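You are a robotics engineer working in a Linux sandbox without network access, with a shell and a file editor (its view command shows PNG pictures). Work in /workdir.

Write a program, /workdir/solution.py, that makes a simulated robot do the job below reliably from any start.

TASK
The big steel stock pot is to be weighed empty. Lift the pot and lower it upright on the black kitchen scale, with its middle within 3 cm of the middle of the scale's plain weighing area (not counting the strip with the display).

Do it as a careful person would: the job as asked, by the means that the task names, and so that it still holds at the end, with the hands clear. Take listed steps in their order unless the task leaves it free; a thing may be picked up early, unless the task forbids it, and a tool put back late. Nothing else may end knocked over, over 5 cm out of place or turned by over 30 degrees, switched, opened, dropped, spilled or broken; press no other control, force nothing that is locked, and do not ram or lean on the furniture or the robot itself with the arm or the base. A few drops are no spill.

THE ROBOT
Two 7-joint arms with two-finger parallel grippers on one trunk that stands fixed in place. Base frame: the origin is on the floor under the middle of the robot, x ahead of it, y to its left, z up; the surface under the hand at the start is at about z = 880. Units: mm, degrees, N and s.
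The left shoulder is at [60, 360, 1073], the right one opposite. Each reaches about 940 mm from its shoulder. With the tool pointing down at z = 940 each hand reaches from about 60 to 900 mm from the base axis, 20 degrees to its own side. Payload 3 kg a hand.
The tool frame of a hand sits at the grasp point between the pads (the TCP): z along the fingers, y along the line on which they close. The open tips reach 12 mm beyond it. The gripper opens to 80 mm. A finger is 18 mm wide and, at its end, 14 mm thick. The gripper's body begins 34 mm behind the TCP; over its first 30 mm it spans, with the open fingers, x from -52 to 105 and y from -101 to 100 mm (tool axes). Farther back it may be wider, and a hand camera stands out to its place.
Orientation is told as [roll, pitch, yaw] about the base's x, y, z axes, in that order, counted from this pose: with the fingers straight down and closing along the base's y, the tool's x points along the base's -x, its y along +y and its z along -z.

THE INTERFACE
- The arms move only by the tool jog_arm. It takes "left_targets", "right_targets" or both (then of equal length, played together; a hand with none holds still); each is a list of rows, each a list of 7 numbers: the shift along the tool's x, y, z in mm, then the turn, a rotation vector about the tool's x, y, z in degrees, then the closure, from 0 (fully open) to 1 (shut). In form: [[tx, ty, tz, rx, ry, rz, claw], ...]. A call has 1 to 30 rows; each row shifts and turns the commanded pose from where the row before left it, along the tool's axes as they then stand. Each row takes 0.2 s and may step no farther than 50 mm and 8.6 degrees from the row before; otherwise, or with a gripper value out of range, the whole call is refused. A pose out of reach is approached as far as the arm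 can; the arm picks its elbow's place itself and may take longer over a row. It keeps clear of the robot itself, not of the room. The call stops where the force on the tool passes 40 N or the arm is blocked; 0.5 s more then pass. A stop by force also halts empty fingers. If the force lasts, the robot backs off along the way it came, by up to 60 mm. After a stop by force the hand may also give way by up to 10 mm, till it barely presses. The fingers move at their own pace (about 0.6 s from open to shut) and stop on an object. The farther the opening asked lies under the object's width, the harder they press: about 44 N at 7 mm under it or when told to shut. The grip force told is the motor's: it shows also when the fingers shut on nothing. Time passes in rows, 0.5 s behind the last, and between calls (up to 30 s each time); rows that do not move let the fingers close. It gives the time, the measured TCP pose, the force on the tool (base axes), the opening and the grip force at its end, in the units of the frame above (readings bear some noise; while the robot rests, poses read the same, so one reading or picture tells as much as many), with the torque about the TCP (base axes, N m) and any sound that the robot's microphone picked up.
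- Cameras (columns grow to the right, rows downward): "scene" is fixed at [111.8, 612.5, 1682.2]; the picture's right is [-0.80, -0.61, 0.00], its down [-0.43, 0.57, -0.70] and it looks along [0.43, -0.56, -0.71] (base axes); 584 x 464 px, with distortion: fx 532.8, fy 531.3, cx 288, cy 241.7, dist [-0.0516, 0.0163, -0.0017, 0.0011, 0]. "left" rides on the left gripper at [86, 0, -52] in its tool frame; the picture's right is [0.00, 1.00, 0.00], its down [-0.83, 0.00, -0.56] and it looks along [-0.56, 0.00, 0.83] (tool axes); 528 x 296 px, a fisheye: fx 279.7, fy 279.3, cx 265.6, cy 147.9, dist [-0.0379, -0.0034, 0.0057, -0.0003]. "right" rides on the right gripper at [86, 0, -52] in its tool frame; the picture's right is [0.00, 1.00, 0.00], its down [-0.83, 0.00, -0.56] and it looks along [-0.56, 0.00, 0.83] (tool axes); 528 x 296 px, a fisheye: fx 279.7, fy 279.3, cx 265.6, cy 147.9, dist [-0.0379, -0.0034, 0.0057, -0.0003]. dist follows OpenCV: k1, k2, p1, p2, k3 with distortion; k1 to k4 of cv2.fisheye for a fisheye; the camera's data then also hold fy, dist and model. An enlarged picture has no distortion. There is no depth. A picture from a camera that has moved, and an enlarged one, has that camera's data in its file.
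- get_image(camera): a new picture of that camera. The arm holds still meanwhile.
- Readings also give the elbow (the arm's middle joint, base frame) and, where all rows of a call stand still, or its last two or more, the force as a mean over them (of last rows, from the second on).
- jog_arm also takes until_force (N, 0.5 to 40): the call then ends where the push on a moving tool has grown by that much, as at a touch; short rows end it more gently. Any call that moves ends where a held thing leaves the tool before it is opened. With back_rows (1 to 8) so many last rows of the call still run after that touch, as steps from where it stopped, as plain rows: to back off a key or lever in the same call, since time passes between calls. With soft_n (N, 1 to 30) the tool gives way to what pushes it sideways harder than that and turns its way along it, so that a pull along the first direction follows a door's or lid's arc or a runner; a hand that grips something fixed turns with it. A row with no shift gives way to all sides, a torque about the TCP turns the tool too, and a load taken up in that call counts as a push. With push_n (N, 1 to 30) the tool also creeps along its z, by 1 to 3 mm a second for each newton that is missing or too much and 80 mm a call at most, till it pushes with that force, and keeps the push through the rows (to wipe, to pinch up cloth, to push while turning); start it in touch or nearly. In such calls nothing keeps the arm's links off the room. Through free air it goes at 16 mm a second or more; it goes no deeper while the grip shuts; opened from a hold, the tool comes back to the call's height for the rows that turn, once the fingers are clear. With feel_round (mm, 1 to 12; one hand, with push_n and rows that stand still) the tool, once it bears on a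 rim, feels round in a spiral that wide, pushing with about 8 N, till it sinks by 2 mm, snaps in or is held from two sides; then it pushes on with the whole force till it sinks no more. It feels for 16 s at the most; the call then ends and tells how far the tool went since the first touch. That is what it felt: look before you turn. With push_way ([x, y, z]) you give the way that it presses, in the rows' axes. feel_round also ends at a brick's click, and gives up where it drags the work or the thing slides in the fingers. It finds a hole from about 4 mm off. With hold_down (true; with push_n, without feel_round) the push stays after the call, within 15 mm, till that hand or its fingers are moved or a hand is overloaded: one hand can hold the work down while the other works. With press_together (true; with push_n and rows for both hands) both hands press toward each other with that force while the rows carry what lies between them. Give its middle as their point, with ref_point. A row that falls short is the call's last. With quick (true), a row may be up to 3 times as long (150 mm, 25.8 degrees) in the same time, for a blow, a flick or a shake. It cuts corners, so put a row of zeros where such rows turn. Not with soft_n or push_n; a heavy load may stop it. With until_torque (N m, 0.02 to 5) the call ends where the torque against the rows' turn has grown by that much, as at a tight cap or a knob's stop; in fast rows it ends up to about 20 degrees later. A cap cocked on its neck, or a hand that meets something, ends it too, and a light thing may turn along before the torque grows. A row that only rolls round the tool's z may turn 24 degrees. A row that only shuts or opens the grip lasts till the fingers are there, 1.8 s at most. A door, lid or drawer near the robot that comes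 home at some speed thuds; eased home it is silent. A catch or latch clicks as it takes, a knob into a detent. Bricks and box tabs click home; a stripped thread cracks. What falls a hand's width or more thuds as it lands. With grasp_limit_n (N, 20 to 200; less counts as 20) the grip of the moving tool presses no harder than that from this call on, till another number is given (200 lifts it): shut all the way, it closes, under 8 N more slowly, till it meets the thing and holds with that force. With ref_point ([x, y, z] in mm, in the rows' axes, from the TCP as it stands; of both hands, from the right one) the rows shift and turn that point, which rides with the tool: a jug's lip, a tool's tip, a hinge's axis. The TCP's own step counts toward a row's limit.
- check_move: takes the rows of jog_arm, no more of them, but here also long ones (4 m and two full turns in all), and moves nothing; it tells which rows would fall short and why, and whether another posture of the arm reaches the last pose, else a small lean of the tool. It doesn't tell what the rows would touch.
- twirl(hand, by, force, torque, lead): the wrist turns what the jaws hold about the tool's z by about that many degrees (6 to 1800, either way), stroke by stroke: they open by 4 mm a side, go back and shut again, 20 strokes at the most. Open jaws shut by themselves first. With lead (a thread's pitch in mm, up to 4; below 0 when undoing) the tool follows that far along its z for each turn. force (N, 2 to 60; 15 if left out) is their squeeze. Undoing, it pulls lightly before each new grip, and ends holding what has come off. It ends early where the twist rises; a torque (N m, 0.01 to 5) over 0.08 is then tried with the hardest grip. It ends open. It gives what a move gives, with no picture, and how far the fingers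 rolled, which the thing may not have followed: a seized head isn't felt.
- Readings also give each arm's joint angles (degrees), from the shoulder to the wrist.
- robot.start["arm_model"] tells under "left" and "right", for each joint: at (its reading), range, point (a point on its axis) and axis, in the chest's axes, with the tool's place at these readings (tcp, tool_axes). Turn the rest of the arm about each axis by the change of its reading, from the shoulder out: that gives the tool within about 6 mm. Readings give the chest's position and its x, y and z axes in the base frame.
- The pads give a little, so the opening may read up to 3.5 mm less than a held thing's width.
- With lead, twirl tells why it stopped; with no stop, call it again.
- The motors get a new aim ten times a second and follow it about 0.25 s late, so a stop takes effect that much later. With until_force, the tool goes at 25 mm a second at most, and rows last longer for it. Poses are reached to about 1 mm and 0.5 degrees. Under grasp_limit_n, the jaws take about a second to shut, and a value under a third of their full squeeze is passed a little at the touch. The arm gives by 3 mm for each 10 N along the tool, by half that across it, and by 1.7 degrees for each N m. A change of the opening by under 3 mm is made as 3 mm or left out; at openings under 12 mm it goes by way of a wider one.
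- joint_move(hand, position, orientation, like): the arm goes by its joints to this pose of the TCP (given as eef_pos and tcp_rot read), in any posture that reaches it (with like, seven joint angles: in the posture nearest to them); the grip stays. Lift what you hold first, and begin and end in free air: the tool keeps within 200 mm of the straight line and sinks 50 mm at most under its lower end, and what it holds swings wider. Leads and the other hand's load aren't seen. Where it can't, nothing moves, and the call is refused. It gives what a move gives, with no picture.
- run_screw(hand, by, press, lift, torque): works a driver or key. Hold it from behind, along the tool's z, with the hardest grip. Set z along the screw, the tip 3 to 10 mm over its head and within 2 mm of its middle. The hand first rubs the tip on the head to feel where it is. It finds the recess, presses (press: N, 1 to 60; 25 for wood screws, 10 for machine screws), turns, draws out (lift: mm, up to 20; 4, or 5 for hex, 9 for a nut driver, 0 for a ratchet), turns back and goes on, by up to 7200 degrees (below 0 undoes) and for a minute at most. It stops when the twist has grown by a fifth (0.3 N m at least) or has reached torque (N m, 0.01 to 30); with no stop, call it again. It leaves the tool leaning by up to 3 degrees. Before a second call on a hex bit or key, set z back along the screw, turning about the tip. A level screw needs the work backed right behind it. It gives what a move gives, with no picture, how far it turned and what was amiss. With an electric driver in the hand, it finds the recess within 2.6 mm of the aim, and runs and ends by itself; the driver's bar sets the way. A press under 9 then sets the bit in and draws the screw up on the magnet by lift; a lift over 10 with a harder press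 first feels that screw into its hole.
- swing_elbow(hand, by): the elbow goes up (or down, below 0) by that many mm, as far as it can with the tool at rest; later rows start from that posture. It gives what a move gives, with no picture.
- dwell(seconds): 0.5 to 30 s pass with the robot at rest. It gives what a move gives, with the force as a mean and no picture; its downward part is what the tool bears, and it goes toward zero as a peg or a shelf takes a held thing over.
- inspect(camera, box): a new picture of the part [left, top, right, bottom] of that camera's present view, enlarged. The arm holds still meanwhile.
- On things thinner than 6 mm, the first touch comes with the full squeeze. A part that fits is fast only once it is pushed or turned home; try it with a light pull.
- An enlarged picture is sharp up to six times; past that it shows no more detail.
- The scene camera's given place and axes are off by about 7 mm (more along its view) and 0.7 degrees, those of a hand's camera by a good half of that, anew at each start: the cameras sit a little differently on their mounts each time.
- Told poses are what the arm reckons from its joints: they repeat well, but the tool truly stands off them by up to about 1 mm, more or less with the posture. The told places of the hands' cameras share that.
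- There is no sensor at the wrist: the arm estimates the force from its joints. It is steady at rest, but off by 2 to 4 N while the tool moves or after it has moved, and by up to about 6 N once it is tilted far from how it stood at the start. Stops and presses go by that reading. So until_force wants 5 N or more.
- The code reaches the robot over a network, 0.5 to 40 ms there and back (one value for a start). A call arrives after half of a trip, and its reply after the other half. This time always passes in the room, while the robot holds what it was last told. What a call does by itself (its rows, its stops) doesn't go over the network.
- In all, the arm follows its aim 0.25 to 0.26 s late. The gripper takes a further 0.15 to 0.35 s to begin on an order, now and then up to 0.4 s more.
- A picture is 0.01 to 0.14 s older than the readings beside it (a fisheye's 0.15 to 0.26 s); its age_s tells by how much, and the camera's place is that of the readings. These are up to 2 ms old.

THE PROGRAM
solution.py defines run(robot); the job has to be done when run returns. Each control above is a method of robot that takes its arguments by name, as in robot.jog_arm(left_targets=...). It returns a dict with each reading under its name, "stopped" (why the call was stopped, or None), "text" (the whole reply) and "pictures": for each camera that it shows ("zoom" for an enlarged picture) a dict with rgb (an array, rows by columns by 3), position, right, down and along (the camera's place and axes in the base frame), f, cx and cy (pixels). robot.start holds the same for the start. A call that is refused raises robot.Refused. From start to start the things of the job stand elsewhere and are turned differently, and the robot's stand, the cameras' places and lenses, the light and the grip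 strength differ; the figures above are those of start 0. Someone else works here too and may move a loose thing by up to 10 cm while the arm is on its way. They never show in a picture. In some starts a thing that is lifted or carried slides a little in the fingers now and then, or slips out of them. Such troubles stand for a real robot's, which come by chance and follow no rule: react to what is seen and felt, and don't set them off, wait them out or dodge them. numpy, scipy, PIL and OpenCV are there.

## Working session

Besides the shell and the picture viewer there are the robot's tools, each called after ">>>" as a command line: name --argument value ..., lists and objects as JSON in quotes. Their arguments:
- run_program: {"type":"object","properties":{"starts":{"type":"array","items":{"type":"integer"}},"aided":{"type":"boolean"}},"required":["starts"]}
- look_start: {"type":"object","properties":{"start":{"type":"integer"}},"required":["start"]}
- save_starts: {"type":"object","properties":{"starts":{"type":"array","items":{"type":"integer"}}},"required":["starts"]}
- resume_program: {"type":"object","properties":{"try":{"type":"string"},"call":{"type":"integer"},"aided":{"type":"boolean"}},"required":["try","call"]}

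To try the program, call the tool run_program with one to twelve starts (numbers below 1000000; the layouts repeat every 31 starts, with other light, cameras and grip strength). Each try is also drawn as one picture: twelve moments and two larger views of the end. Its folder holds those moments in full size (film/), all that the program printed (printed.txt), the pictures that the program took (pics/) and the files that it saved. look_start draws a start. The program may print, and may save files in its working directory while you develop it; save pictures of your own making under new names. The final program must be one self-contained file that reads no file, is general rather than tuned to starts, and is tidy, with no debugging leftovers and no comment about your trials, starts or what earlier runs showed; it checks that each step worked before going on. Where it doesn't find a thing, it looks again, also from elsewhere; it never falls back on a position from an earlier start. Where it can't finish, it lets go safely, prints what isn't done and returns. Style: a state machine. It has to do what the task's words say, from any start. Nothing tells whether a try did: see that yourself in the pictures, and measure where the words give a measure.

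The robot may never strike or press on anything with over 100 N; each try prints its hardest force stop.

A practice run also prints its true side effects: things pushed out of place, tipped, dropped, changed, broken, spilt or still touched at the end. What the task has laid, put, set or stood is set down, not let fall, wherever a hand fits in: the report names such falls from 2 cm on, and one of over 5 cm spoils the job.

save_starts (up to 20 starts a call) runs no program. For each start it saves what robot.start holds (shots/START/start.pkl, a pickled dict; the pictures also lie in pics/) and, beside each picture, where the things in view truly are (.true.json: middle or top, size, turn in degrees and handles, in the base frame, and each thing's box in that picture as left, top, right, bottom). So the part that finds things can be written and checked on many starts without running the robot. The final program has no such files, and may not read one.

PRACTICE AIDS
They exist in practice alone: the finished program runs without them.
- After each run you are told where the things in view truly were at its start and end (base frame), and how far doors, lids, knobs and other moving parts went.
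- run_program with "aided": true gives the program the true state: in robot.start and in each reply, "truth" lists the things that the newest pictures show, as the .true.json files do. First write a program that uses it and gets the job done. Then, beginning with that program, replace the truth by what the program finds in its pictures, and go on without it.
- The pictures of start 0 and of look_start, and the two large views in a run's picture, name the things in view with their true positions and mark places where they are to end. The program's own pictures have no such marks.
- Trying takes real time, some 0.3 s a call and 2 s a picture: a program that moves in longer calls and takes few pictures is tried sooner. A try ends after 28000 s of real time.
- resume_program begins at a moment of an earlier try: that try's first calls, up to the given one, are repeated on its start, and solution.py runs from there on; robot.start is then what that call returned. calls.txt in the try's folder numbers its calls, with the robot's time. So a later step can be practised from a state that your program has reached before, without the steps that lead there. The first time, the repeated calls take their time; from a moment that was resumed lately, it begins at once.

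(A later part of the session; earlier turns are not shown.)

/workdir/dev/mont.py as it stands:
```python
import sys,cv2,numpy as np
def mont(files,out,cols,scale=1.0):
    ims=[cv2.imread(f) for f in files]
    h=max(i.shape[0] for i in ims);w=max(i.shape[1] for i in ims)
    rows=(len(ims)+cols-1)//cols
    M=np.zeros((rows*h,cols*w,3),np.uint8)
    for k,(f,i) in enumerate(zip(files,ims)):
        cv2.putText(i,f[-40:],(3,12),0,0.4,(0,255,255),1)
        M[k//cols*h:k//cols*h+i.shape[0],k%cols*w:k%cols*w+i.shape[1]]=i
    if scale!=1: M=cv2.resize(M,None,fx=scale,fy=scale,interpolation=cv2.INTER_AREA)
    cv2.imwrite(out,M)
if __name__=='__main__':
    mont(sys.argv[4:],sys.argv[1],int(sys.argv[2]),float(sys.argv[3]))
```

>>> run_program --starts '[20,21,22,23,24,25,26,27,28,29,30]'

```text
start 20: the program ran to its end; ended at 49 s after 55 calls; force stops 0; side effects: none; picture: runs/009_start20/film.png
truly, at the start (base frame, mm): stock pot middle [588.0, 144.0, 976.0], turned -90.0 degrees; kitchen scale pan top [598.0, -115.0, 898.0], turned -90.0 degrees; kitchen scale tare button middle [494.0, -170.0, 899.0], slid to -0.0 (shut 0.0, open 2.0); kitchen scale middle [580.0, -115.0, 889.0], turned -90.0 degrees; dessert spoon middle [360.0, -310.0, 887.0], turned 0.0 degrees; fork middle [300.0, -275.0, 886.0], turned 0.0 degrees; hardness meter middle [547.0, -348.0, 889.0], turned -93.0 degrees; hardness meter power button middle [543.0, -429.0, 902.0], slid to -0.0 (shut 0.0, open 4.0); beaker middle [750.0, -235.0, 935.0], turned -90.0 degrees; probe thermometer middle [627.0, -348.0, 889.0], turned -86.0 degrees; probe thermometer power button middle [632.0, -429.0, 902.0], slid to -0.0 (shut 0.0, open 4.0); coffee cup middle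 [818.0, 277.0, 913.0], turned -148.0 degrees; highball glass middle [780.0, -365.0, 952.0], turned -90.0 degrees; spoon drawer middle [396.0, 50.0, 737.0], slid to 0.0 (shut 0.0, open 368.0)
truly, at the end (base frame, mm): stock pot middle [607.0, -111.0, 994.0], turned -90.0 degrees; kitchen scale tare button middle [494.0, -170.0, 899.0], slid to -0.0 (shut 0.0, open 2.0); dessert spoon middle [360.0, -310.0, 887.0], turned 0.0 degrees; fork middle [300.0, -275.0, 886.0], turned 0.0 degrees; kitchen scale middle [580.0, -115.0, 889.0], turned -90.0 degrees; hardness meter middle [547.0, -348.0, 889.0], turned -93.0 degrees; hardness meter power button middle [543.0, -429.0, 902.0], slid to -0.0 (shut 0.0, open 4.0); probe thermometer middle [627.0, -348.0, 889.0], turned -86.0 degrees; beaker middle [750.0, -235.0, 935.0], turned -90.0 degrees; probe thermometer power button middle [632.0, -429.0, 902.0], slid to -0.0 (shut 0.0, open 4.0)
truly, parts that move: kitchen scale tare button slides from 0 (shut) to 2 (open) mm: -0 at the start, -0 to -0 on the way, -0 at the end; hardness meter power button slides from 0 (shut) to 4 (open) mm: -0 at the start, -0 to -0 on the way, -0 at the end; probe thermometer power button slides from 0 (shut) to 4 (open) mm: -0 at the start, -0 to -0 on the way, -0 at the end; spoon drawer slides from 0 (shut) to 368 (open) mm: 0 at the start, 0 to 0 on the way, 0 at the end
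The pot stands on the scale.

start 21: the program ran to its end; ended at 54 s after 60 calls; force stops 0; side effects: none; picture: runs/009_start21/film.png
truly, at the start (base frame, mm): stock pot middle [570.0, 228.0, 976.0], turned -90.0 degrees; kitchen scale pan top [598.0, -48.0, 898.0], turned -90.0 degrees; kitchen scale tare button middle [494.0, -103.0, 899.0], slid to -0.0 (shut 0.0, open 2.0); hardness meter middle [547.0, -281.0, 889.0], turned -93.0 degrees; beaker middle [750.0, -168.0, 935.0], turned -90.0 degrees; hardness meter power button middle [543.0, -362.0, 902.0], slid to -0.0 (shut 0.0, open 4.0); kitchen scale middle [580.0, -48.0, 889.0], turned -90.0 degrees; probe thermometer middle [627.0, -281.0, 889.0], turned -86.0 degrees; probe thermometer power button middle [632.0, -362.0, 902.0], slid to -0.0 (shut 0.0, open 4.0); dessert spoon middle [360.0, -243.0, 887.0], turned 0.0 degrees; highball glass middle [780.0, -298.0, 952.0], turned -90.0 degrees; fork middle [300.0, -208.0, 886.0], turned 0.0 degrees; spray bottle trigger middle [932.0, -203.0, 1105.0], turned to -0.0 degrees (shut 0.0, open 20.0); coffee cup middle [818.0, 344.0, 913.0], turned -148.0 degrees; left glass brush middle [790.0, -500.0, 1013.0], turned to 0.0 degrees (shut 0.0, open 360.0)
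truly, at the end (base frame, mm): stock pot middle [605.0, -45.0, 994.0], turned -90.0 degrees; kitchen scale pan top [598.0, -48.0, 898.0], turned -90.0 degrees; kitchen scale tare button middle [494.0, -103.0, 899.0], slid to -0.0 (shut 0.0, open 2.0); dessert spoon middle [360.0, -243.0, 887.0], turned 0.0 degrees; fork middle [300.0, -208.0, 886.0], turned 0.0 degrees; kitchen scale middle [580.0, -48.0, 889.0], turned -90.0 degrees; hardness meter middle [547.0, -281.0, 889.0], turned -93.0 degrees; hardness meter power button middle [543.0, -362.0, 902.0], slid to -0.0 (shut 0.0, open 4.0); beaker middle [750.0, -168.0, 935.0], turned -90.0 degrees; probe thermometer middle [627.0, -281.0, 889.0], turned -86.0 degrees; probe thermometer power button middle [632.0, -362.0, 902.0], slid to -0.0 (shut 0.0, open 4.0)
truly, parts that move: kitchen scale tare button slides from 0 (shut) to 2 (open) mm: -0 at the start, -0 to -0 on the way, -0 at the end; hardness meter power button slides from 0 (shut) to 4 (open) mm: -0 at the start, -0 to -0 on the way, -0 at the end; probe thermometer power button slides from 0 (shut) to 4 (open) mm: -0 at the start, -0 to -0 on the way, -0 at the end; spray bottle trigger turns from 0 (shut) to 20 (open) degrees: -0 at the start, -0 to -0 on the way, -0 at the end; left glass brush turns from 0 (shut) to 360 (open) degrees: 0 at the start, 0 to 0 on the way, 0 at the end; spoon drawer slides from 0 (shut) to 368 (open) mm: 0 at the start, 0 to 0 on the way, 0 at the end
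The pot stands on the scale.

start 22: the program ran to its end; ended at 85 s after 90 calls; force stops 0; side effects: none; picture: runs/009_start22/film.png
truly, at the start (base frame, mm): stock pot middle [457.0, 262.0, 976.0], turned -90.0 degrees; kitchen scale pan top [598.0, 0.0, 898.0], turned -90.0 degrees; kitchen scale tare button middle [494.0, -55.0, 899.0], slid to -0.0 (shut 0.0, open 2.0); kitchen scale middle [580.0, 0.0, 889.0], turned -90.0 degrees; beaker middle [750.0, -120.0, 935.0], turned -90.0 degrees; dessert spoon middle [360.0, -195.0, 887.0], turned 0.0 degrees; hardness meter middle [547.0, -233.0, 889.0], turned -93.0 degrees; probe thermometer middle [627.0, -233.0, 889.0], turned -86.0 degrees; fork middle [300.0, -160.0, 886.0], turned 0.0 degrees; hardness meter power button middle [543.0, -314.0, 902.0], slid to -0.0 (shut 0.0, open 4.0); highball glass middle [780.0, -250.0, 952.0], turned -90.0 degrees; probe thermometer power button middle [632.0, -314.0, 902.0], slid to -0.0 (shut 0.0, open 4.0); small shallow steel pan middle [860.0, 40.0, 912.0], turned -90.0 degrees; spray bottle middle [920.0, -120.0, 1015.0], turned 110.0 degrees; pint glass middle [900.0, -250.0, 955.0], turned -90.0 degrees
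truly, at the end (base frame, mm): stock pot middle [602.0, 8.0, 994.0], turned -86.0 degrees; kitchen scale pan top [598.0, 0.0, 898.0], turned -90.0 degrees; kitchen scale tare button middle [494.0, -55.0, 899.0], slid to -0.0 (shut 0.0, open 2.0); dessert spoon middle [360.0, -195.0, 887.0], turned 0.0 degrees; fork middle [300.0, -160.0, 886.0], turned 0.0 degrees; kitchen scale middle [580.0, 0.0, 889.0], turned -90.0 degrees; hardness meter middle [547.0, -233.0, 889.0], turned -93.0 degrees; hardness meter power button middle [543.0, -314.0, 902.0], slid to -0.0 (shut 0.0, open 4.0); food tub middle [850.0, 110.0, 1470.0], turned -90.0 degrees; probe thermometer middle [627.0, -233.0, 889.0], turned -86.0 degrees
truly, parts that move: kitchen scale tare button slides from 0 (shut) to 2 (open) mm: -0 at the start, -0 to -0 on the way, -0 at the end; hardness meter power button slides from 0 (shut) to 4 (open) mm: -0 at the start, -0 to -0 on the way, -0 at the end; probe thermometer power button slides from 0 (shut) to 4 (open) mm: -0 at the start, -0 to -0 on the way, -0 at the end; spoon drawer slides from 0 (shut) to 368 (open) mm: 0 at the start, 0 to 0 on the way, 0 at the end; fork drawer slides from 0 (shut) to 368 (open) mm: 0 at the start, 0 to 0 on the way, 0 at the end
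The pot stands on the scale.

start 23: the program ran to its end; ended at 46 s after 57 calls; force stops 0; side effects: none; picture: runs/009_start23/film.png
truly, at the start (base frame, mm): stock pot middle [495.0, 154.0, 976.0], turned -90.0 degrees; kitchen scale pan top [598.0, -107.0, 898.0], turned -90.0 degrees; kitchen scale tare button middle [494.0, -162.0, 899.0], slid to -0.0 (shut 0.0, open 2.0); kitchen scale middle [580.0, -107.0, 889.0], turned -90.0 degrees; dessert spoon middle [360.0, -302.0, 887.0], turned 0.0 degrees; fork middle [300.0, -267.0, 886.0], turned 0.0 degrees; hardness meter middle [547.0, -340.0, 889.0], turned -93.0 degrees; beaker middle [750.0, -227.0, 935.0], turned -90.0 degrees; hardness meter power button middle [543.0, -421.0, 902.0], slid to -0.0 (shut 0.0, open 4.0); probe thermometer middle [627.0, -340.0, 889.0], turned -86.0 degrees; probe thermometer power button middle [632.0, -421.0, 902.0], slid to -0.0 (shut 0.0, open 4.0); coffee cup middle [818.0, 286.0, 913.0], turned -148.0 degrees; highball glass middle [780.0, -357.0, 952.0], turned -90.0 degrees; food tub middle [850.0, 200.0, 1470.0], turned -90.0 degrees; soup bowl middle [875.0, 138.0, 907.0], turned 64.0 degrees
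truly, at the end (base frame, mm): stock pot middle [605.0, -96.0, 994.0], turned -89.0 degrees; kitchen scale pan top [598.0, -107.0, 898.0], turned -90.0 degrees; kitchen scale tare button middle [494.0, -162.0, 899.0], slid to -0.0 (shut 0.0, open 2.0); dessert spoon middle [360.0, -302.0, 887.0], turned 0.0 degrees; fork middle [300.0, -267.0, 886.0], turned 0.0 degrees; kitchen scale middle [580.0, -107.0, 889.0], turned -90.0 degrees; hardness meter middle [547.0, -340.0, 889.0], turned -93.0 degrees; hardness meter power button middle [543.0, -421.0, 902.0], slid to -0.0 (shut 0.0, open 4.0); food tub middle [850.0, 10.0, 1470.0], turned -90.0 degrees; beaker middle [750.0, -227.0, 935.0], turned -90.0 degrees; probe thermometer middle [627.0, -340.0, 889.0], turned -86.0 degrees
truly, parts that move: kitchen scale tare button slides from 0 (shut) to 2 (open) mm: -0 at the start, -0 to -0 on the way, -0 at the end; hardness meter power button slides from 0 (shut) to 4 (open) mm: -0 at the start, -0 to -0 on the way, -0 at the end; probe thermometer power button slides from 0 (shut) to 4 (open) mm: -0 at the start, -0 to -0 on the way, -0 at the end; spoon drawer slides from 0 (shut) to 368 (open) mm: 0 at the start, 0 to 0 on the way, 0 at the end; fork drawer slides from 0 (shut) to 368 (open) mm: 0 at the start, 0 to 0 on the way, 0 at the end
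The pot stands on the scale.

start 24: the program ran to its end; ended at 56 s after 63 calls; force stops 0; side effects: none; picture: runs/009_start24/film.png
truly, at the start (base frame, mm): stock pot middle [416.0, 129.0, 976.0], turned -90.0 degrees; kitchen scale pan top [598.0, -161.0, 898.0], turned -90.0 degrees; beaker middle [750.0, -281.0, 935.0], turned -90.0 degrees; hardness meter middle [547.0, -394.0, 889.0], turned -93.0 degrees; probe thermometer middle [627.0, -394.0, 889.0], turned -86.0 degrees; probe thermometer power button middle [632.0, -475.0, 902.0], slid to -0.0 (shut 0.0, open 4.0); highball glass middle [780.0, -411.0, 952.0], turned -90.0 degrees; hardness meter power button middle [543.0, -475.0, 902.0], slid to -0.0 (shut 0.0, open 4.0); kitchen scale tare button middle [494.0, -216.0, 899.0], slid to -0.0 (shut 0.0, open 2.0); kitchen scale middle [580.0, -161.0, 889.0], turned -90.0 degrees; spray bottle trigger middle [932.0, -316.0, 1105.0], turned to -0.0 degrees (shut 0.0, open 20.0); dessert spoon middle [360.0, -356.0, 887.0], turned 0.0 degrees; coffee cup middle [818.0, 231.0, 913.0], turned -148.0 degrees; left glass brush middle [790.0, -600.0, 1013.0], turned to 0.0 degrees (shut 0.0, open 360.0); spray bottle middle [920.0, -282.0, 1015.0], turned 110.0 degrees; pint glass middle [900.0, -411.0, 955.0], turned -90.0 degrees
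truly, at the end (base frame, mm): stock pot middle [607.0, -157.0, 994.0], turned -90.0 degrees; kitchen scale pan top [598.0, -161.0, 898.0], turned -90.0 degrees; kitchen scale tare button middle [494.0, -216.0, 899.0], slid to -0.0 (shut 0.0, open 2.0); dessert spoon middle [360.0, -356.0, 887.0], turned 0.0 degrees; fork middle [300.0, -321.0, 886.0], turned 0.0 degrees; kitchen scale middle [580.0, -161.0, 889.0], turned -90.0 degrees; hardness meter middle [547.0, -394.0, 889.0], turned -93.0 degrees; hardness meter power button middle [543.0, -475.0, 902.0], slid to -0.0 (shut 0.0, open 4.0); probe thermometer middle [627.0, -394.0, 889.0], turned -86.0 degrees; beaker middle [750.0, -281.0, 935.0], turned -90.0 degrees; probe thermometer power button middle [632.0, -475.0, 902.0], slid to -0.0 (shut 0.0, open 4.0)
truly, parts that move: probe thermometer power button slides from 0 (shut) to 4 (open) mm: -0 at the start, -0 to -0 on the way, -0 at the end; hardness meter power button slides from 0 (shut) to 4 (open) mm: -0 at the start, -0 to -0 on the way, -0 at the end; kitchen scale tare button slides from 0 (shut) to 2 (open) mm: -0 at the start, -0 to -0 on the way, -0 at the end; spray bottle trigger turns from 0 (shut) to 20 (open) degrees: -0 at the start, -0 to -0 on the way, -0 at the end; left glass brush turns from 0 (shut) to 360 (open) degrees: 0 at the start, 0 to 0 on the way, 0 at the end; spoon drawer slides from 0 (shut) to 368 (open) mm: 0 at the start, 0 to 0 on the way, 0 at the end; fork drawer slides from 0 (shut) to 368 (open) mm: 0 at the start, 0 to 0 on the way, 0 at the end
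The pot stands on the scale.

start 25: the program ran to its end; ended at 56 s after 66 calls; force stops 0; side effects: none; picture: runs/009_start25/film.png
truly, at the start (base frame, mm): stock pot middle [453.0, 273.0, 976.0], turned -90.0 degrees; kitchen scale pan top [598.0, -33.0, 898.0], turned -90.0 degrees; kitchen scale tare button middle [494.0, -88.0, 899.0], slid to -0.0 (shut 0.0, open 2.0); kitchen scale middle [580.0, -33.0, 889.0], turned -90.0 degrees; beaker middle [750.0, -153.0, 935.0], turned -90.0 degrees; spray bottle trigger middle [932.0, -187.0, 1105.0], turned to -0.0 degrees (shut 0.0, open 20.0); hardness meter middle [547.0, -266.0, 889.0], turned -93.0 degrees; highball glass middle [780.0, -283.0, 952.0], turned -90.0 degrees; probe thermometer middle [627.0, -266.0, 889.0], turned -86.0 degrees; hardness meter power button middle [543.0, -347.0, 902.0], slid to -0.0 (shut 0.0, open 4.0); probe thermometer power button middle [632.0, -347.0, 902.0], slid to -0.0 (shut 0.0, open 4.0); dessert spoon middle [360.0, -228.0, 887.0], turned 0.0 degrees; spray bottle middle [920.0, -152.0, 1015.0], turned 110.0 degrees; fork middle [300.0, -193.0, 886.0], turned 0.0 degrees; small shallow steel pan middle [860.0, 7.0, 912.0], turned -90.0 degrees; pint glass middle [900.0, -283.0, 955.0], turned -90.0 degrees
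truly, at the end (base frame, mm): stock pot middle [606.0, -31.0, 994.0], turned -88.0 degrees; kitchen scale pan top [598.0, -33.0, 898.0], turned -90.0 degrees; kitchen scale tare button middle [494.0, -88.0, 899.0], slid to -0.0 (shut 0.0, open 2.0); dessert spoon middle [360.0, -228.0, 887.0], turned 0.0 degrees; fork middle [300.0, -193.0, 886.0], turned 0.0 degrees; kitchen scale middle [580.0, -33.0, 889.0], turned -90.0 degrees; hardness meter middle [547.0, -266.0, 889.0], turned -93.0 degrees; hardness meter power button middle [543.0, -347.0, 902.0], slid to -0.0 (shut 0.0, open 4.0); beaker middle [750.0, -153.0, 935.0], turned -90.0 degrees; probe thermometer middle [627.0, -266.0, 889.0], turned -86.0 degrees; probe thermometer power button middle [632.0, -347.0, 902.0], slid to -0.0 (shut 0.0, open 4.0)
truly, parts that move: kitchen scale tare button slides from 0 (shut) to 2 (open) mm: -0 at the start, -0 to -0 on the way, -0 at the end; spray bottle trigger turns from 0 (shut) to 20 (open) degrees: -0 at the start, -0 to -0 on the way, -0 at the end; hardness meter power button slides from 0 (shut) to 4 (open) mm: -0 at the start, -0 to -0 on the way, -0 at the end; probe thermometer power button slides from 0 (shut) to 4 (open) mm: -0 at the start, -0 to -0 on the way, -0 at the end; spoon drawer slides from 0 (shut) to 368 (open) mm: 0 at the start, 0 to 0 on the way, 0 at the end; fork drawer slides from 0 (shut) to 368 (open) mm: 0 at the start, 0 to 0 on the way, 0 at the end; left glass brush turns from 0 (shut) to 360 (open) degrees: 0 at the start, 0 to 0 on the way, 0 at the end
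The pot stands on the scale.

start 26: the program ran to its end; ended at 53 s after 64 calls; force stops 0; side effects: none; picture: runs/009_start26/film.png
truly, at the start (base frame, mm): stock pot middle [361.0, 166.0, 976.0], turned -90.0 degrees; kitchen scale pan top [598.0, -117.0, 898.0], turned -90.0 degrees; kitchen scale middle [580.0, -117.0, 889.0], turned -90.0 degrees; kitchen scale tare button middle [494.0, -172.0, 899.0], slid to -0.0 (shut 0.0, open 2.0); beaker middle [750.0, -237.0, 935.0], turned -90.0 degrees; highball glass middle [780.0, -367.0, 952.0], turned -90.0 degrees; hardness meter middle [547.0, -350.0, 889.0], turned -93.0 degrees; probe thermometer middle [627.0, -350.0, 889.0], turned -86.0 degrees; spray bottle trigger middle [932.0, -271.0, 1105.0], turned to -0.0 degrees (shut 0.0, open 20.0); probe thermometer power button middle [632.0, -431.0, 902.0], slid to -0.0 (shut 0.0, open 4.0); dessert spoon middle [360.0, -312.0, 887.0], turned 0.0 degrees; small shallow steel pan middle [860.0, -77.0, 912.0], turned -90.0 degrees; hardness meter power button middle [543.0, -431.0, 902.0], slid to -0.0 (shut 0.0, open 4.0); spray bottle middle [920.0, -237.0, 1015.0], turned 110.0 degrees; fork middle [300.0, -277.0, 886.0], turned 0.0 degrees; pint glass middle [900.0, -367.0, 955.0], turned -90.0 degrees
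truly, at the end (base frame, mm): stock pot middle [600.0, -115.0, 994.0], turned -87.0 degrees; kitchen scale pan top [598.0, -117.0, 898.0], turned -90.0 degrees; kitchen scale tare button middle [494.0, -172.0, 899.0], slid to -0.0 (shut 0.0, open 2.0); dessert spoon middle [360.0, -312.0, 887.0], turned 0.0 degrees; fork middle [300.0, -277.0, 886.0], turned 0.0 degrees; kitchen scale middle [580.0, -117.0, 889.0], turned -90.0 degrees; hardness meter middle [547.0, -350.0, 889.0], turned -93.0 degrees; hardness meter power button middle [543.0, -431.0, 902.0], slid to -0.0 (shut 0.0, open 4.0); probe thermometer middle [627.0, -350.0, 889.0], turned -86.0 degrees
truly, parts that move: kitchen scale tare button slides from 0 (shut) to 2 (open) mm: -0 at the start, -0 to -0 on the way, -0 at the end; spray bottle trigger turns from 0 (shut) to 20 (open) degrees: -0 at the start, -0 to -0 on the way, -0 at the end; probe thermometer power button slides from 0 (shut) to 4 (open) mm: -0 at the start, -0 to -0 on the way, -0 at the end; hardness meter power button slides from 0 (shut) to 4 (open) mm: -0 at the start, -0 to -0 on the way, -0 at the end; spoon drawer slides from 0 (shut) to 368 (open) mm: 0 at the start, 0 to 0 on the way, 0 at the end; fork drawer slides from 0 (shut) to 368 (open) mm: 0 at the start, 0 to 0 on the way, 0 at the end; left glass brush turns from 0 (shut) to 360 (open) degrees: 0 at the start, 0 to 0 on the way, 0 at the end
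The pot stands on the scale.

start 27: the program ran to its end; ended at 53 s after 60 calls; force stops 0; side effects: none; picture: runs/009_start27/film.png
truly, at the start (base frame, mm): stock pot middle [493.0, 139.0, 976.0], turned -90.0 degrees; kitchen scale pan top [598.0, -130.0, 898.0], turned -90.0 degrees; beaker middle [750.0, -250.0, 935.0], turned -90.0 degrees; kitchen scale tare button middle [494.0, -185.0, 899.0], slid to -0.0 (shut 0.0, open 2.0); hardness meter middle [547.0, -363.0, 889.0], turned -93.0 degrees; highball glass middle [780.0, -380.0, 952.0], turned -90.0 degrees; probe thermometer middle [627.0, -363.0, 889.0], turned -86.0 degrees; hardness meter power button middle [543.0, -444.0, 902.0], slid to -0.0 (shut 0.0, open 4.0); probe thermometer power button middle [632.0, -444.0, 902.0], slid to -0.0 (shut 0.0, open 4.0); kitchen scale middle [580.0, -130.0, 889.0], turned -90.0 degrees; spray bottle trigger middle [932.0, -284.0, 1105.0], turned to -0.0 degrees (shut 0.0, open 20.0); dessert spoon middle [360.0, -325.0, 887.0], turned 0.0 degrees; coffee cup middle [818.0, 263.0, 913.0], turned -148.0 degrees; spray bottle middle [920.0, -249.0, 1015.0], turned 110.0 degrees; fork middle [300.0, -290.0, 886.0], turned 0.0 degrees; pint glass middle [900.0, -380.0, 955.0], turned -90.0 degrees
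truly, at the end (base frame, mm): stock pot middle [605.0, -122.0, 994.0], turned -92.0 degrees; kitchen scale pan top [598.0, -130.0, 898.0], turned -90.0 degrees; kitchen scale tare button middle [494.0, -185.0, 899.0], slid to -0.0 (shut 0.0, open 2.0); dessert spoon middle [360.0, -325.0, 887.0], turned 0.0 degrees; fork middle [300.0, -290.0, 886.0], turned 0.0 degrees; kitchen scale middle [580.0, -130.0, 889.0], turned -90.0 degrees; hardness meter middle [547.0, -363.0, 889.0], turned -93.0 degrees; hardness meter power button middle [543.0, -444.0, 902.0], slid to -0.0 (shut 0.0, open 4.0); beaker middle [750.0, -250.0, 935.0], turned -90.0 degrees; probe thermometer middle [627.0, -363.0, 889.0], turned -86.0 degrees
truly, parts that move: kitchen scale tare button slides from 0 (shut) to 2 (open) mm: -0 at the start, -0 to -0 on the way, -0 at the end; hardness meter power button slides from 0 (shut) to 4 (open) mm: -0 at the start, -0 to -0 on the way, -0 at the end; probe thermometer power button slides from 0 (shut) to 4 (open) mm: -0 at the start, -0 to -0 on the way, -0 at the end; spray bottle trigger turns from 0 (shut) to 20 (open) degrees: -0 at the start, -0 to -0 on the way, -0 at the end; spoon drawer slides from 0 (shut) to 368 (open) mm: 0 at the start, 0 to 0 on the way, 0 at the end; fork drawer slides from 0 (shut) to 368 (open) mm: 0 at the start, 0 to 0 on the way, 0 at the end
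The pot stands on the scale.

start 28: the program ran to its end; ended at 51 s after 61 calls; force stops 0; side effects: none; picture: runs/009_start28/film.png
truly, at the start (base frame, mm): stock pot middle [621.0, 193.0, 976.0], turned -90.0 degrees; kitchen scale pan top [648.0, -72.0, 898.0], turned -90.0 degrees; kitchen scale tare button middle [544.0, -127.0, 899.0], slid to -0.0 (shut 0.0, open 2.0); fork middle [350.0, -232.0, 886.0], turned 0.0 degrees; kitchen scale middle [630.0, -72.0, 889.0], turned -90.0 degrees; dessert spoon middle [410.0, -267.0, 887.0], turned 0.0 degrees; hardness meter middle [597.0, -305.0, 889.0], turned -93.0 degrees; hardness meter power button middle [593.0, -386.0, 902.0], slid to -0.0 (shut 0.0, open 4.0)
truly, at the end (base frame, mm): stock pot middle [650.0, -67.0, 994.0], turned -89.0 degrees; kitchen scale pan top [648.0, -72.0, 898.0], turned -90.0 degrees; kitchen scale tare button middle [544.0, -127.0, 899.0], slid to -0.0 (shut 0.0, open 2.0); dessert spoon middle [410.0, -267.0, 887.0], turned 0.0 degrees; fork middle [350.0, -232.0, 886.0], turned 0.0 degrees; kitchen scale middle [630.0, -72.0, 889.0], turned -90.0 degrees; hardness meter middle [597.0, -305.0, 889.0], turned -93.0 degrees; hardness meter power button middle [593.0, -386.0, 902.0], slid to -0.0 (shut 0.0, open 4.0); probe thermometer middle [677.0, -305.0, 889.0], turned -86.0 degrees
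truly, parts that move: kitchen scale tare button slides from 0 (shut) to 2 (open) mm: -0 at the start, -0 to -0 on the way, -0 at the end; hardness meter power button slides from 0 (shut) to 4 (open) mm: -0 at the start, -0 to -0 on the way, -0 at the end; spoon drawer slides from 0 (shut) to 368 (open) mm: 0 at the start, 0 to 0 on the way, 0 at the end; spray bottle trigger turns from 0 (shut) to 20 (open) degrees: -0 at the start, -0 to -0 on the way, -0 at the end; probe thermometer power button slides from 0 (shut) to 4 (open) mm: -0 at the start, -0 to -0 on the way, -0 at the end
The pot stands on the scale.

start 29: the program ran to its end; ended at 52 s after 64 calls; force stops 0; side effects: none; picture: runs/009_start29/film.png
truly, at the start (base frame, mm): stock pot middle [357.0, 202.0, 976.0], turned -90.0 degrees; kitchen scale pan top [598.0, -53.0, 898.0], turned -90.0 degrees; kitchen scale tare button middle [494.0, -108.0, 899.0], slid to -0.0 (shut 0.0, open 2.0); kitchen scale middle [580.0, -53.0, 889.0], turned -90.0 degrees; beaker middle [750.0, -173.0, 935.0], turned -90.0 degrees; dessert spoon middle [360.0, -248.0, 887.0], turned 0.0 degrees; coffee cup middle [818.0, 339.0, 913.0], turned -148.0 degrees; hardness meter middle [547.0, -286.0, 889.0], turned -93.0 degrees; fork middle [300.0, -213.0, 886.0], turned 0.0 degrees; probe thermometer middle [627.0, -286.0, 889.0], turned -86.0 degrees; hardness meter power button middle [543.0, -367.0, 902.0], slid to -0.0 (shut 0.0, open 4.0); probe thermometer power button middle [632.0, -367.0, 902.0], slid to -0.0 (shut 0.0, open 4.0); highball glass middle [780.0, -303.0, 952.0], turned -90.0 degrees; cutlery pot middle [925.0, 347.0, 945.0], turned -90.0 degrees; soup bowl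 middle [875.0, 192.0, 907.0], turned 64.0 degrees; spray bottle trigger middle [932.0, -207.0, 1105.0], turned to -0.0 degrees (shut 0.0, open 20.0)
truly, at the end (base frame, mm): stock pot middle [603.0, -47.0, 994.0], turned -90.0 degrees; kitchen scale pan top [598.0, -53.0, 898.0], turned -90.0 degrees; kitchen scale tare button middle [494.0, -108.0, 899.0], slid to -0.0 (shut 0.0, open 2.0); dessert spoon middle [360.0, -248.0, 887.0], turned 0.0 degrees; fork middle [300.0, -213.0, 886.0], turned 0.0 degrees; kitchen scale middle [580.0, -53.0, 889.0], turned -90.0 degrees; hardness meter middle [547.0, -286.0, 889.0], turned -93.0 degrees; hardness meter power button middle [543.0, -367.0, 902.0], slid to -0.0 (shut 0.0, open 4.0); beaker middle [750.0, -173.0, 935.0], turned -90.0 degrees; probe thermometer middle [627.0, -286.0, 889.0], turned -86.0 degrees
truly, parts that move: kitchen scale tare button slides from 0 (shut) to 2 (open) mm: -0 at the start, -0 to -0 on the way, -0 at the end; hardness meter power button slides from 0 (shut) to 4 (open) mm: -0 at the start, -0 to -0 on the way, -0 at the end; probe thermometer power button slides from 0 (shut) to 4 (open) mm: -0 at the start, -0 to -0 on the way, -0 at the end; spray bottle trigger turns from 0 (shut) to 20 (open) degrees: -0 at the start, -0 to -0 on the way, -0 at the end; spoon drawer slides from 0 (shut) to 368 (open) mm: 0 at the start, 0 to 0 on the way, 0 at the end; fork drawer slides from 0 (shut) to 368 (open) mm: 0 at the start, 0 to 0 on the way, 0 at the end
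The pot stands on the scale.

start 30: the program ran to its end; ended at 105 s after 111 calls; force stops 1, the hardest at 40 N; side effects: none; picture: runs/009_start30/film.png
truly, at the start (base frame, mm): stock pot middle [561.0, 216.0, 976.0], turned -90.0 degrees; kitchen scale pan top [648.0, -52.0, 898.0], turned -90.0 degrees; beaker middle [800.0, -172.0, 935.0], turned -90.0 degrees; kitchen scale tare button middle [544.0, -107.0, 899.0], slid to -0.0 (shut 0.0, open 2.0); hardness meter middle [597.0, -285.0, 889.0], turned -93.0 degrees; probe thermometer middle [677.0, -285.0, 889.0], turned -86.0 degrees; kitchen scale middle [630.0, -52.0, 889.0], turned -90.0 degrees; hardness meter power button middle [593.0, -366.0, 902.0], slid to -0.0 (shut 0.0, open 4.0); probe thermometer power button middle [682.0, -366.0, 902.0], slid to -0.0 (shut 0.0, open 4.0); highball glass middle [830.0, -302.0, 952.0], turned -90.0 degrees; dessert spoon middle [410.0, -247.0, 887.0], turned 0.0 degrees; spray bottle trigger middle [982.0, -207.0, 1105.0], turned to -0.0 degrees (shut 0.0, open 20.0); fork middle [350.0, -212.0, 886.0], turned 0.0 degrees; spray bottle middle [970.0, -173.0, 1015.0], turned 110.0 degrees; left glass brush middle [840.0, -500.0, 1013.0], turned to 0.0 degrees (shut 0.0, open 360.0); pint glass middle [950.0, -302.0, 955.0], turned -90.0 degrees
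truly, at the end (base frame, mm): stock pot middle [654.0, -48.0, 994.0], turned -86.0 degrees; kitchen scale pan top [648.0, -52.0, 898.0], turned -90.0 degrees; kitchen scale tare button middle [544.0, -107.0, 899.0], slid to -0.0 (shut 0.0, open 2.0); dessert spoon middle [410.0, -247.0, 887.0], turned 0.0 degrees; fork middle [350.0, -212.0, 886.0], turned 0.0 degrees; kitchen scale middle [630.0, -52.0, 889.0], turned -90.0 degrees; hardness meter middle [597.0, -285.0, 889.0], turned -93.0 degrees; hardness meter power button middle [593.0, -366.0, 902.0], slid to -0.0 (shut 0.0, open 4.0); beaker middle [800.0, -172.0, 935.0], turned -90.0 degrees; probe thermometer middle [677.0, -285.0, 889.0], turned -86.0 degrees; probe thermometer power button middle [682.0, -366.0, 902.0], slid to -0.0 (shut 0.0, open 4.0)
truly, parts that move: kitchen scale tare button slides from 0 (shut) to 2 (open) mm: -0 at the start, -0 to -0 on the way, -0 at the end; hardness meter power button slides from 0 (shut) to 4 (open) mm: -0 at the start, -0 to -0 on the way, -0 at the end; probe thermometer power button slides from 0 (shut) to 4 (open) mm: -0 at the start, -0 to -0 on the way, -0 at the end; spray bottle trigger turns from 0 (shut) to 20 (open) degrees: -0 at the start, -0 to -0 on the way, -0 at the end; left glass brush turns from 0 (shut) to 360 (open) degrees: 0 at the start, 0 to 0 on the way, 0 at the end; spoon drawer slides from 0 (shut) to 368 (open) mm: 0 at the start, 0 to 0 on the way, 0 at the end
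The pot stands on the scale.
```

```bash
cd /workdir && ls runs/009_start30 runs/009_start30/film; cut -c1-200 runs/009_start30/calls.txt | grep -v get_image
```

```text
runs/009_start30:
calls.txt
film
film.png
pics
printed.txt
solution.py

runs/009_start30/film:
00_0s.png
01_12s.png
02_18s.png
03_29s.png
04_41s.png
05_52s.png
06_58s.png
07_70s.png
08_81s.png
09_93s.png
10_99s.png
11_105s.png
1 2.9 s jog_arm
4 7.4 s jog_arm
7 9.2 s jog_arm
8 11.1 s jog_arm
9 12.4 s jog_arm
12 14.5 s jog_arm
13 15.8 s jog_arm
14 17.1 s jog_arm
15 18.2 s jog_arm
18 20.2 s jog_arm
21 22.2 s jog_arm
22 23.3 s jog_arm
23 24.4 s jog_arm
24 25.5 s jog_arm
25 26.6 s jog_arm
26 27.5 s jog_arm
27 28.8 s jog_arm
28 29.7 s jog_arm
29 31.4 s jog_arm
30 32.7 s jog_arm
31 34.6 s jog_arm
34 37.2 s jog_arm
35 38.5 s jog_arm
38 40.6 s jog_arm
39 41.8 s jog_arm
40 43.0 s jog_arm
41 44.1 s jog_arm
44 46.1 s jog_arm
47 47.7 s jog_arm
50 49.3 s jog_arm
53 50.9 s jog_arm
56 52.2 s jog_arm
57 53.6 s jog_arm
58 55.5 s jog_arm
59 56.6 s jog_arm
60 57.7 s jog_arm
61 58.8 s jog_arm
62 60.7 s jog_arm
63 63.0 s jog_arm
64 64.8 s jog_arm
65 66.5 s jog_arm
66 67.8 s jog_arm
67 69.7 s jog_arm
70 72.4 s jog_arm
71 73.7 s jog_arm
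74 75.9 s jog_arm
75 77.0 s jog_arm
76 78.3 s jog_arm
77 79.4 s jog_arm
80 81.3 s jog_arm
83 82.8 s jog_arm
86 84.4 s jog_arm
89 86.1 s jog_arm
92 87.7 s jog_arm
95 89.4 s jog_arm
98 91.0 s jog_arm
101 93.3 s jog_arm
102 94.5 s jog_arm
103 95.5 s jog_arm
104 97.7 s jog_arm
105 99.2 s jog_arm
106 100.3 s jog_arm
107 102.0 s jog_arm
108 103.3 s jog_arm
109 105.2 s jog_arm
```

View /workdir/runs/009_start30/film.png

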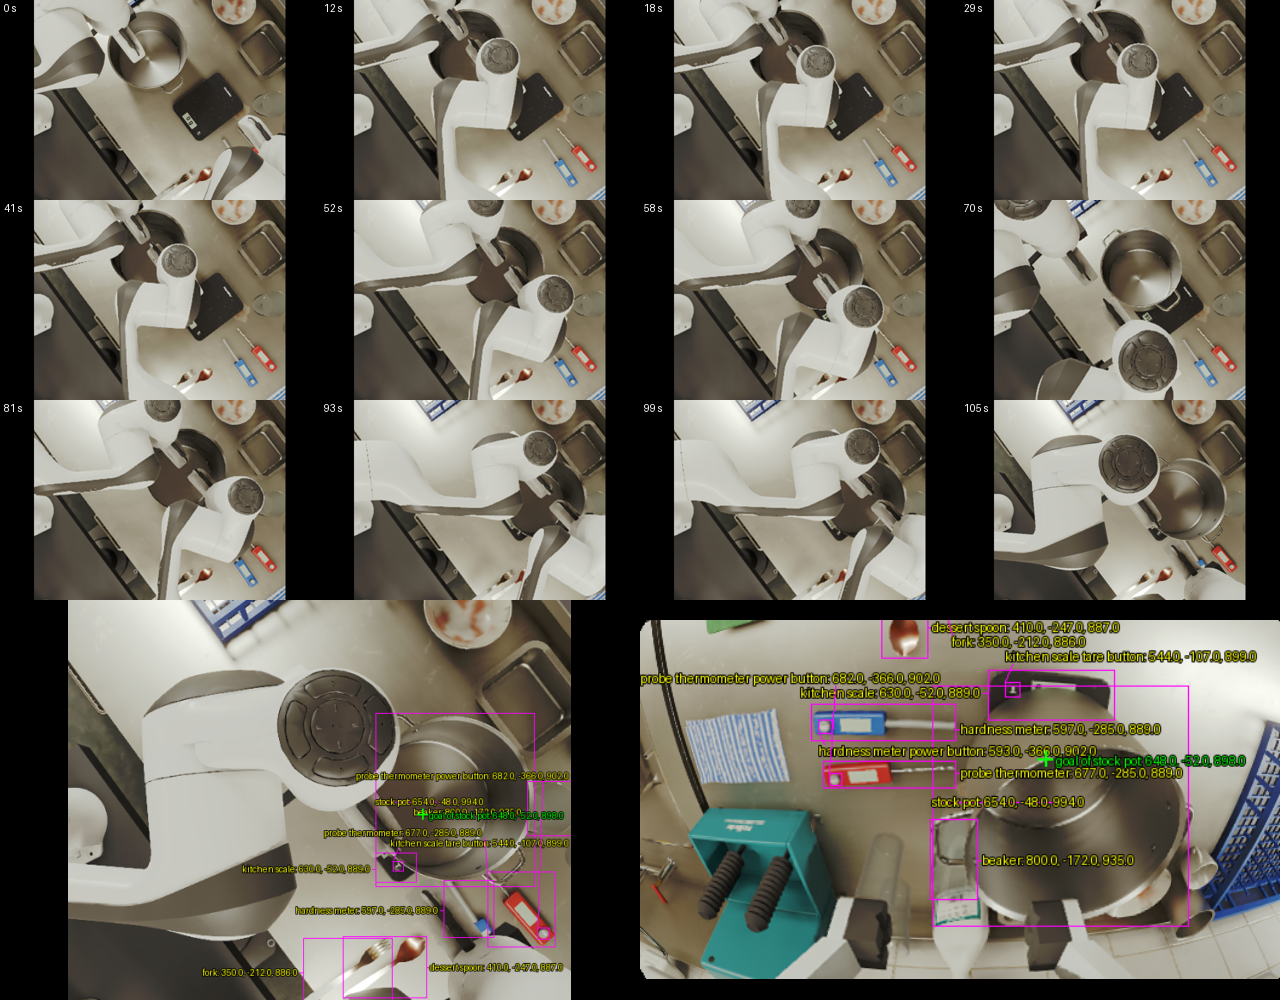

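```bash
cd /workdir && cp solution.py dev/final_v1.py && cat > solution.py <<'E'
def run(robot):
    s = robot.start
    print(s["stopped"])
    for h in ("left", "right"):
        print(h, *[s[f"{h}_{k}"] for k in ("eef_pos", "tcp_rot", "contact_force", "width")])
    print([l for l in s["text"].splitlines() if "sound" in l.lower() or "hear" in l.lower()])
E
grep -v get_image runs/009_start22/calls.txt | tr '\n' ';' | sed 's/ jog_arm//g'
```

```text
1 2.7 s;4 7.2 s;7 9.0 s;8 10.9 s;9 12.2 s;12 14.4 s;13 15.7 s;14 17.0 s;15 18.2 s;18 20.1 s;21 22.3 s;22 23.4 s;23 24.5 s;24 25.7 s;25 26.8 s;26 27.9 s;27 29.0 s;28 30.1 s;29 31.2 s;30 32.4 s;31 33.5 s;32 36.0 s;33 37.6 s;34 38.7 s;35 40.6 s;36 41.9 s;37 43.8 s;40 46.4 s;41 47.7 s;44 49.9 s;45 51.2 s;46 52.5 s;47 53.7 s;50 55.6 s;53 57.3 s;56 59.0 s;59 60.7 s;62 62.3 s;65 64.0 s;68 65.7 s;71 67.3 s;74 69.0 s;77 70.7 s;80 73.0 s;81 74.1 s;82 75.3 s;83 77.6 s;84 79.2 s;85 80.3 s;86 82.0 s;87 83.3 s;88 85.2 s;
```

>>> resume_program --try "009_start30" --call 56

```text
start 30: the program ran to its end; ended at 52 s after 0 calls; force stops 1, the hardest at 40 N; side effects: soup pot is still touched; picture: runs/010_start30/film.png
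truly, at the start (base frame, mm): stock pot middle [561.0, 216.0, 976.0], turned -90.0 degrees; kitchen scale pan top [648.0, -52.0, 898.0], turned -90.0 degrees; beaker middle [800.0, -172.0, 935.0], turned -90.0 degrees; kitchen scale tare button middle [544.0, -107.0, 899.0], slid to -0.0 (shut 0.0, open 2.0); hardness meter middle [597.0, -285.0, 889.0], turned -93.0 degrees; probe thermometer middle [677.0, -285.0, 889.0], turned -86.0 degrees; kitchen scale middle [630.0, -52.0, 889.0], turned -90.0 degrees; hardness meter power button middle [593.0, -366.0, 902.0], slid to -0.0 (shut 0.0, open 4.0); probe thermometer power button middle [682.0, -366.0, 902.0], slid to -0.0 (shut 0.0, open 4.0); highball glass middle [830.0, -302.0, 952.0], turned -90.0 degrees; dessert spoon middle [410.0, -247.0, 887.0], turned 0.0 degrees; spray bottle trigger middle [982.0, -207.0, 1105.0], turned to -0.0 degrees (shut 0.0, open 20.0); fork middle [350.0, -212.0, 886.0], turned 0.0 degrees; spray bottle middle [970.0, -173.0, 1015.0], turned 110.0 degrees; left glass brush middle [840.0, -500.0, 1013.0], turned to 0.0 degrees (shut 0.0, open 360.0); pint glass middle [950.0, -302.0, 955.0], turned -90.0 degrees
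truly, at the end (base frame, mm): stock pot middle [608.0, 107.0, 1006.0], turned -87.0 degrees; kitchen scale pan top [648.0, -52.0, 898.0], turned -90.0 degrees; kitchen scale middle [630.0, -52.0, 889.0], turned -90.0 degrees; kitchen scale tare button middle [544.0, -107.0, 899.0], slid to -0.0 (shut 0.0, open 2.0); beaker middle [800.0, -172.0, 935.0], turned -90.0 degrees; dessert spoon middle [410.0, -247.0, 887.0], turned 0.0 degrees; coffee cup middle [868.0, 340.0, 913.0], turned -148.0 degrees; fork middle [350.0, -212.0, 886.0], turned 0.0 degrees; small shallow steel pan middle [910.0, -12.0, 912.0], turned -90.0 degrees; hardness meter middle [597.0, -285.0, 889.0], turned -93.0 degrees; soup bowl middle [925.0, 193.0, 907.0], turned 64.0 degrees; probe thermometer middle [677.0, -285.0, 889.0], turned -86.0 degrees; highball glass middle [830.0, -302.0, 952.0], turned -90.0 degrees; hardness meter power button middle [593.0, -366.0, 902.0], slid to -0.0 (shut 0.0, open 4.0); spoon drawer middle [446.0, 100.0, 737.0], slid to 0.0 (shut 0.0, open 368.0); probe thermometer power button middle [682.0, -366.0, 902.0], slid to -0.0 (shut 0.0, open 4.0)
truly, parts that move: kitchen scale tare button slides from 0 (shut) to 2 (open) mm: -0 at the start, -0 to -0 on the way, -0 at the end; hardness meter power button slides from 0 (shut) to 4 (open) mm: -0 at the start, -0 to -0 on the way, -0 at the end; probe thermometer power button slides from 0 (shut) to 4 (open) mm: -0 at the start, -0 to -0 on the way, -0 at the end; spray bottle trigger turns from 0 (shut) to 20 (open) degrees: -0 at the start, -0 to -0 on the way, -0 at the end; left glass brush turns from 0 (shut) to 360 (open) degrees: 0 at the start, 0 to 0 on the way, 0 at the end; spoon drawer slides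 from 0 (shut) to 368 (open) mm: 0 at the start, 0 to 0 on the way, 0 at the end
stopped in row 4 (right hand): the force on the tool passed its limit at 40 N (the readings are from after the stop); the commanded pose is now the measured one
left [606.3, 213.8, 1090.7] [2.2, 1.0, -1.7] [-2.3, 0.8, -10.0] 5.2
right [603.4, -18.0, 1095.6] [0.2, 0.1, -0.9] [-0.7, -0.3, 0.6] 15.2
[]
```

>>> resume_program --try "009_start22" --call 18

```text
start 22: the program ran to its end; ended at 20 s after 0 calls; force stops 0; side effects: soup pot is still touched; picture: runs/011_start22/film.png
truly, at the start (base frame, mm): stock pot middle [457.0, 262.0, 976.0], turned -90.0 degrees; kitchen scale pan top [598.0, 0.0, 898.0], turned -90.0 degrees; kitchen scale tare button middle [494.0, -55.0, 899.0], slid to -0.0 (shut 0.0, open 2.0); kitchen scale middle [580.0, 0.0, 889.0], turned -90.0 degrees; beaker middle [750.0, -120.0, 935.0], turned -90.0 degrees; dessert spoon middle [360.0, -195.0, 887.0], turned 0.0 degrees; hardness meter middle [547.0, -233.0, 889.0], turned -93.0 degrees; probe thermometer middle [627.0, -233.0, 889.0], turned -86.0 degrees; fork middle [300.0, -160.0, 886.0], turned 0.0 degrees; hardness meter power button middle [543.0, -314.0, 902.0], slid to -0.0 (shut 0.0, open 4.0); highball glass middle [780.0, -250.0, 952.0], turned -90.0 degrees; probe thermometer power button middle [632.0, -314.0, 902.0], slid to -0.0 (shut 0.0, open 4.0); small shallow steel pan middle [860.0, 40.0, 912.0], turned -90.0 degrees; spray bottle middle [920.0, -120.0, 1015.0], turned 110.0 degrees; pint glass middle [900.0, -250.0, 955.0], turned -90.0 degrees
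truly, at the end (base frame, mm): stock pot middle [451.0, 254.0, 1009.0], turned -87.0 degrees; kitchen scale pan top [598.0, 0.0, 898.0], turned -90.0 degrees; kitchen scale middle [580.0, 0.0, 889.0], turned -90.0 degrees; kitchen scale tare button middle [494.0, -55.0, 899.0], slid to -0.0 (shut 0.0, open 2.0); fork middle [300.0, -160.0, 886.0], turned 0.0 degrees; dessert spoon middle [360.0, -195.0, 887.0], turned 0.0 degrees; coffee cup middle [818.0, 393.0, 913.0], turned -148.0 degrees; beaker middle [750.0, -120.0, 935.0], turned -90.0 degrees
truly, parts that move: kitchen scale tare button slides from 0 (shut) to 2 (open) mm: -0 at the start, -0 to -0 on the way, -0 at the end; hardness meter power button slides from 0 (shut) to 4 (open) mm: -0 at the start, -0 to -0 on the way, -0 at the end; probe thermometer power button slides from 0 (shut) to 4 (open) mm: -0 at the start, -0 to -0 on the way, -0 at the end
None
left [451.4, 378.8, 1093.2] [-0.5, 0.2, -0.4] [-3.8, 2.5, -4.2] 9.0
right [453.7, 144.8, 1090.8] [-0.9, 0.0, -0.6] [4.2, -0.5, -12.5] 5.0
[]
```

```bash
cd /workdir && cp dev/final_v1.py solution.py && cmp solution.py runs/009_start30/solution.py && echo restored; ls runs/009_start2*/film/11_* ; python dev/mont.py dev/m1.png 4 0.55 $(for s in 20 21 22 23 24 25 26 27 28 29 30; do ls runs/009_start$s/film/11_*; done)
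```

```text
restored
runs/009_start20/film/11_49s.png
runs/009_start21/film/11_54s.png
runs/009_start22/film/11_85s.png
runs/009_start23/film/11_46s.png
runs/009_start24/film/11_56s.png
runs/009_start25/film/11_56s.png
runs/009_start26/film/11_53s.png
runs/009_start27/film/11_53s.png
runs/009_start28/film/11_51s.png
runs/009_start29/film/11_52s.png
```

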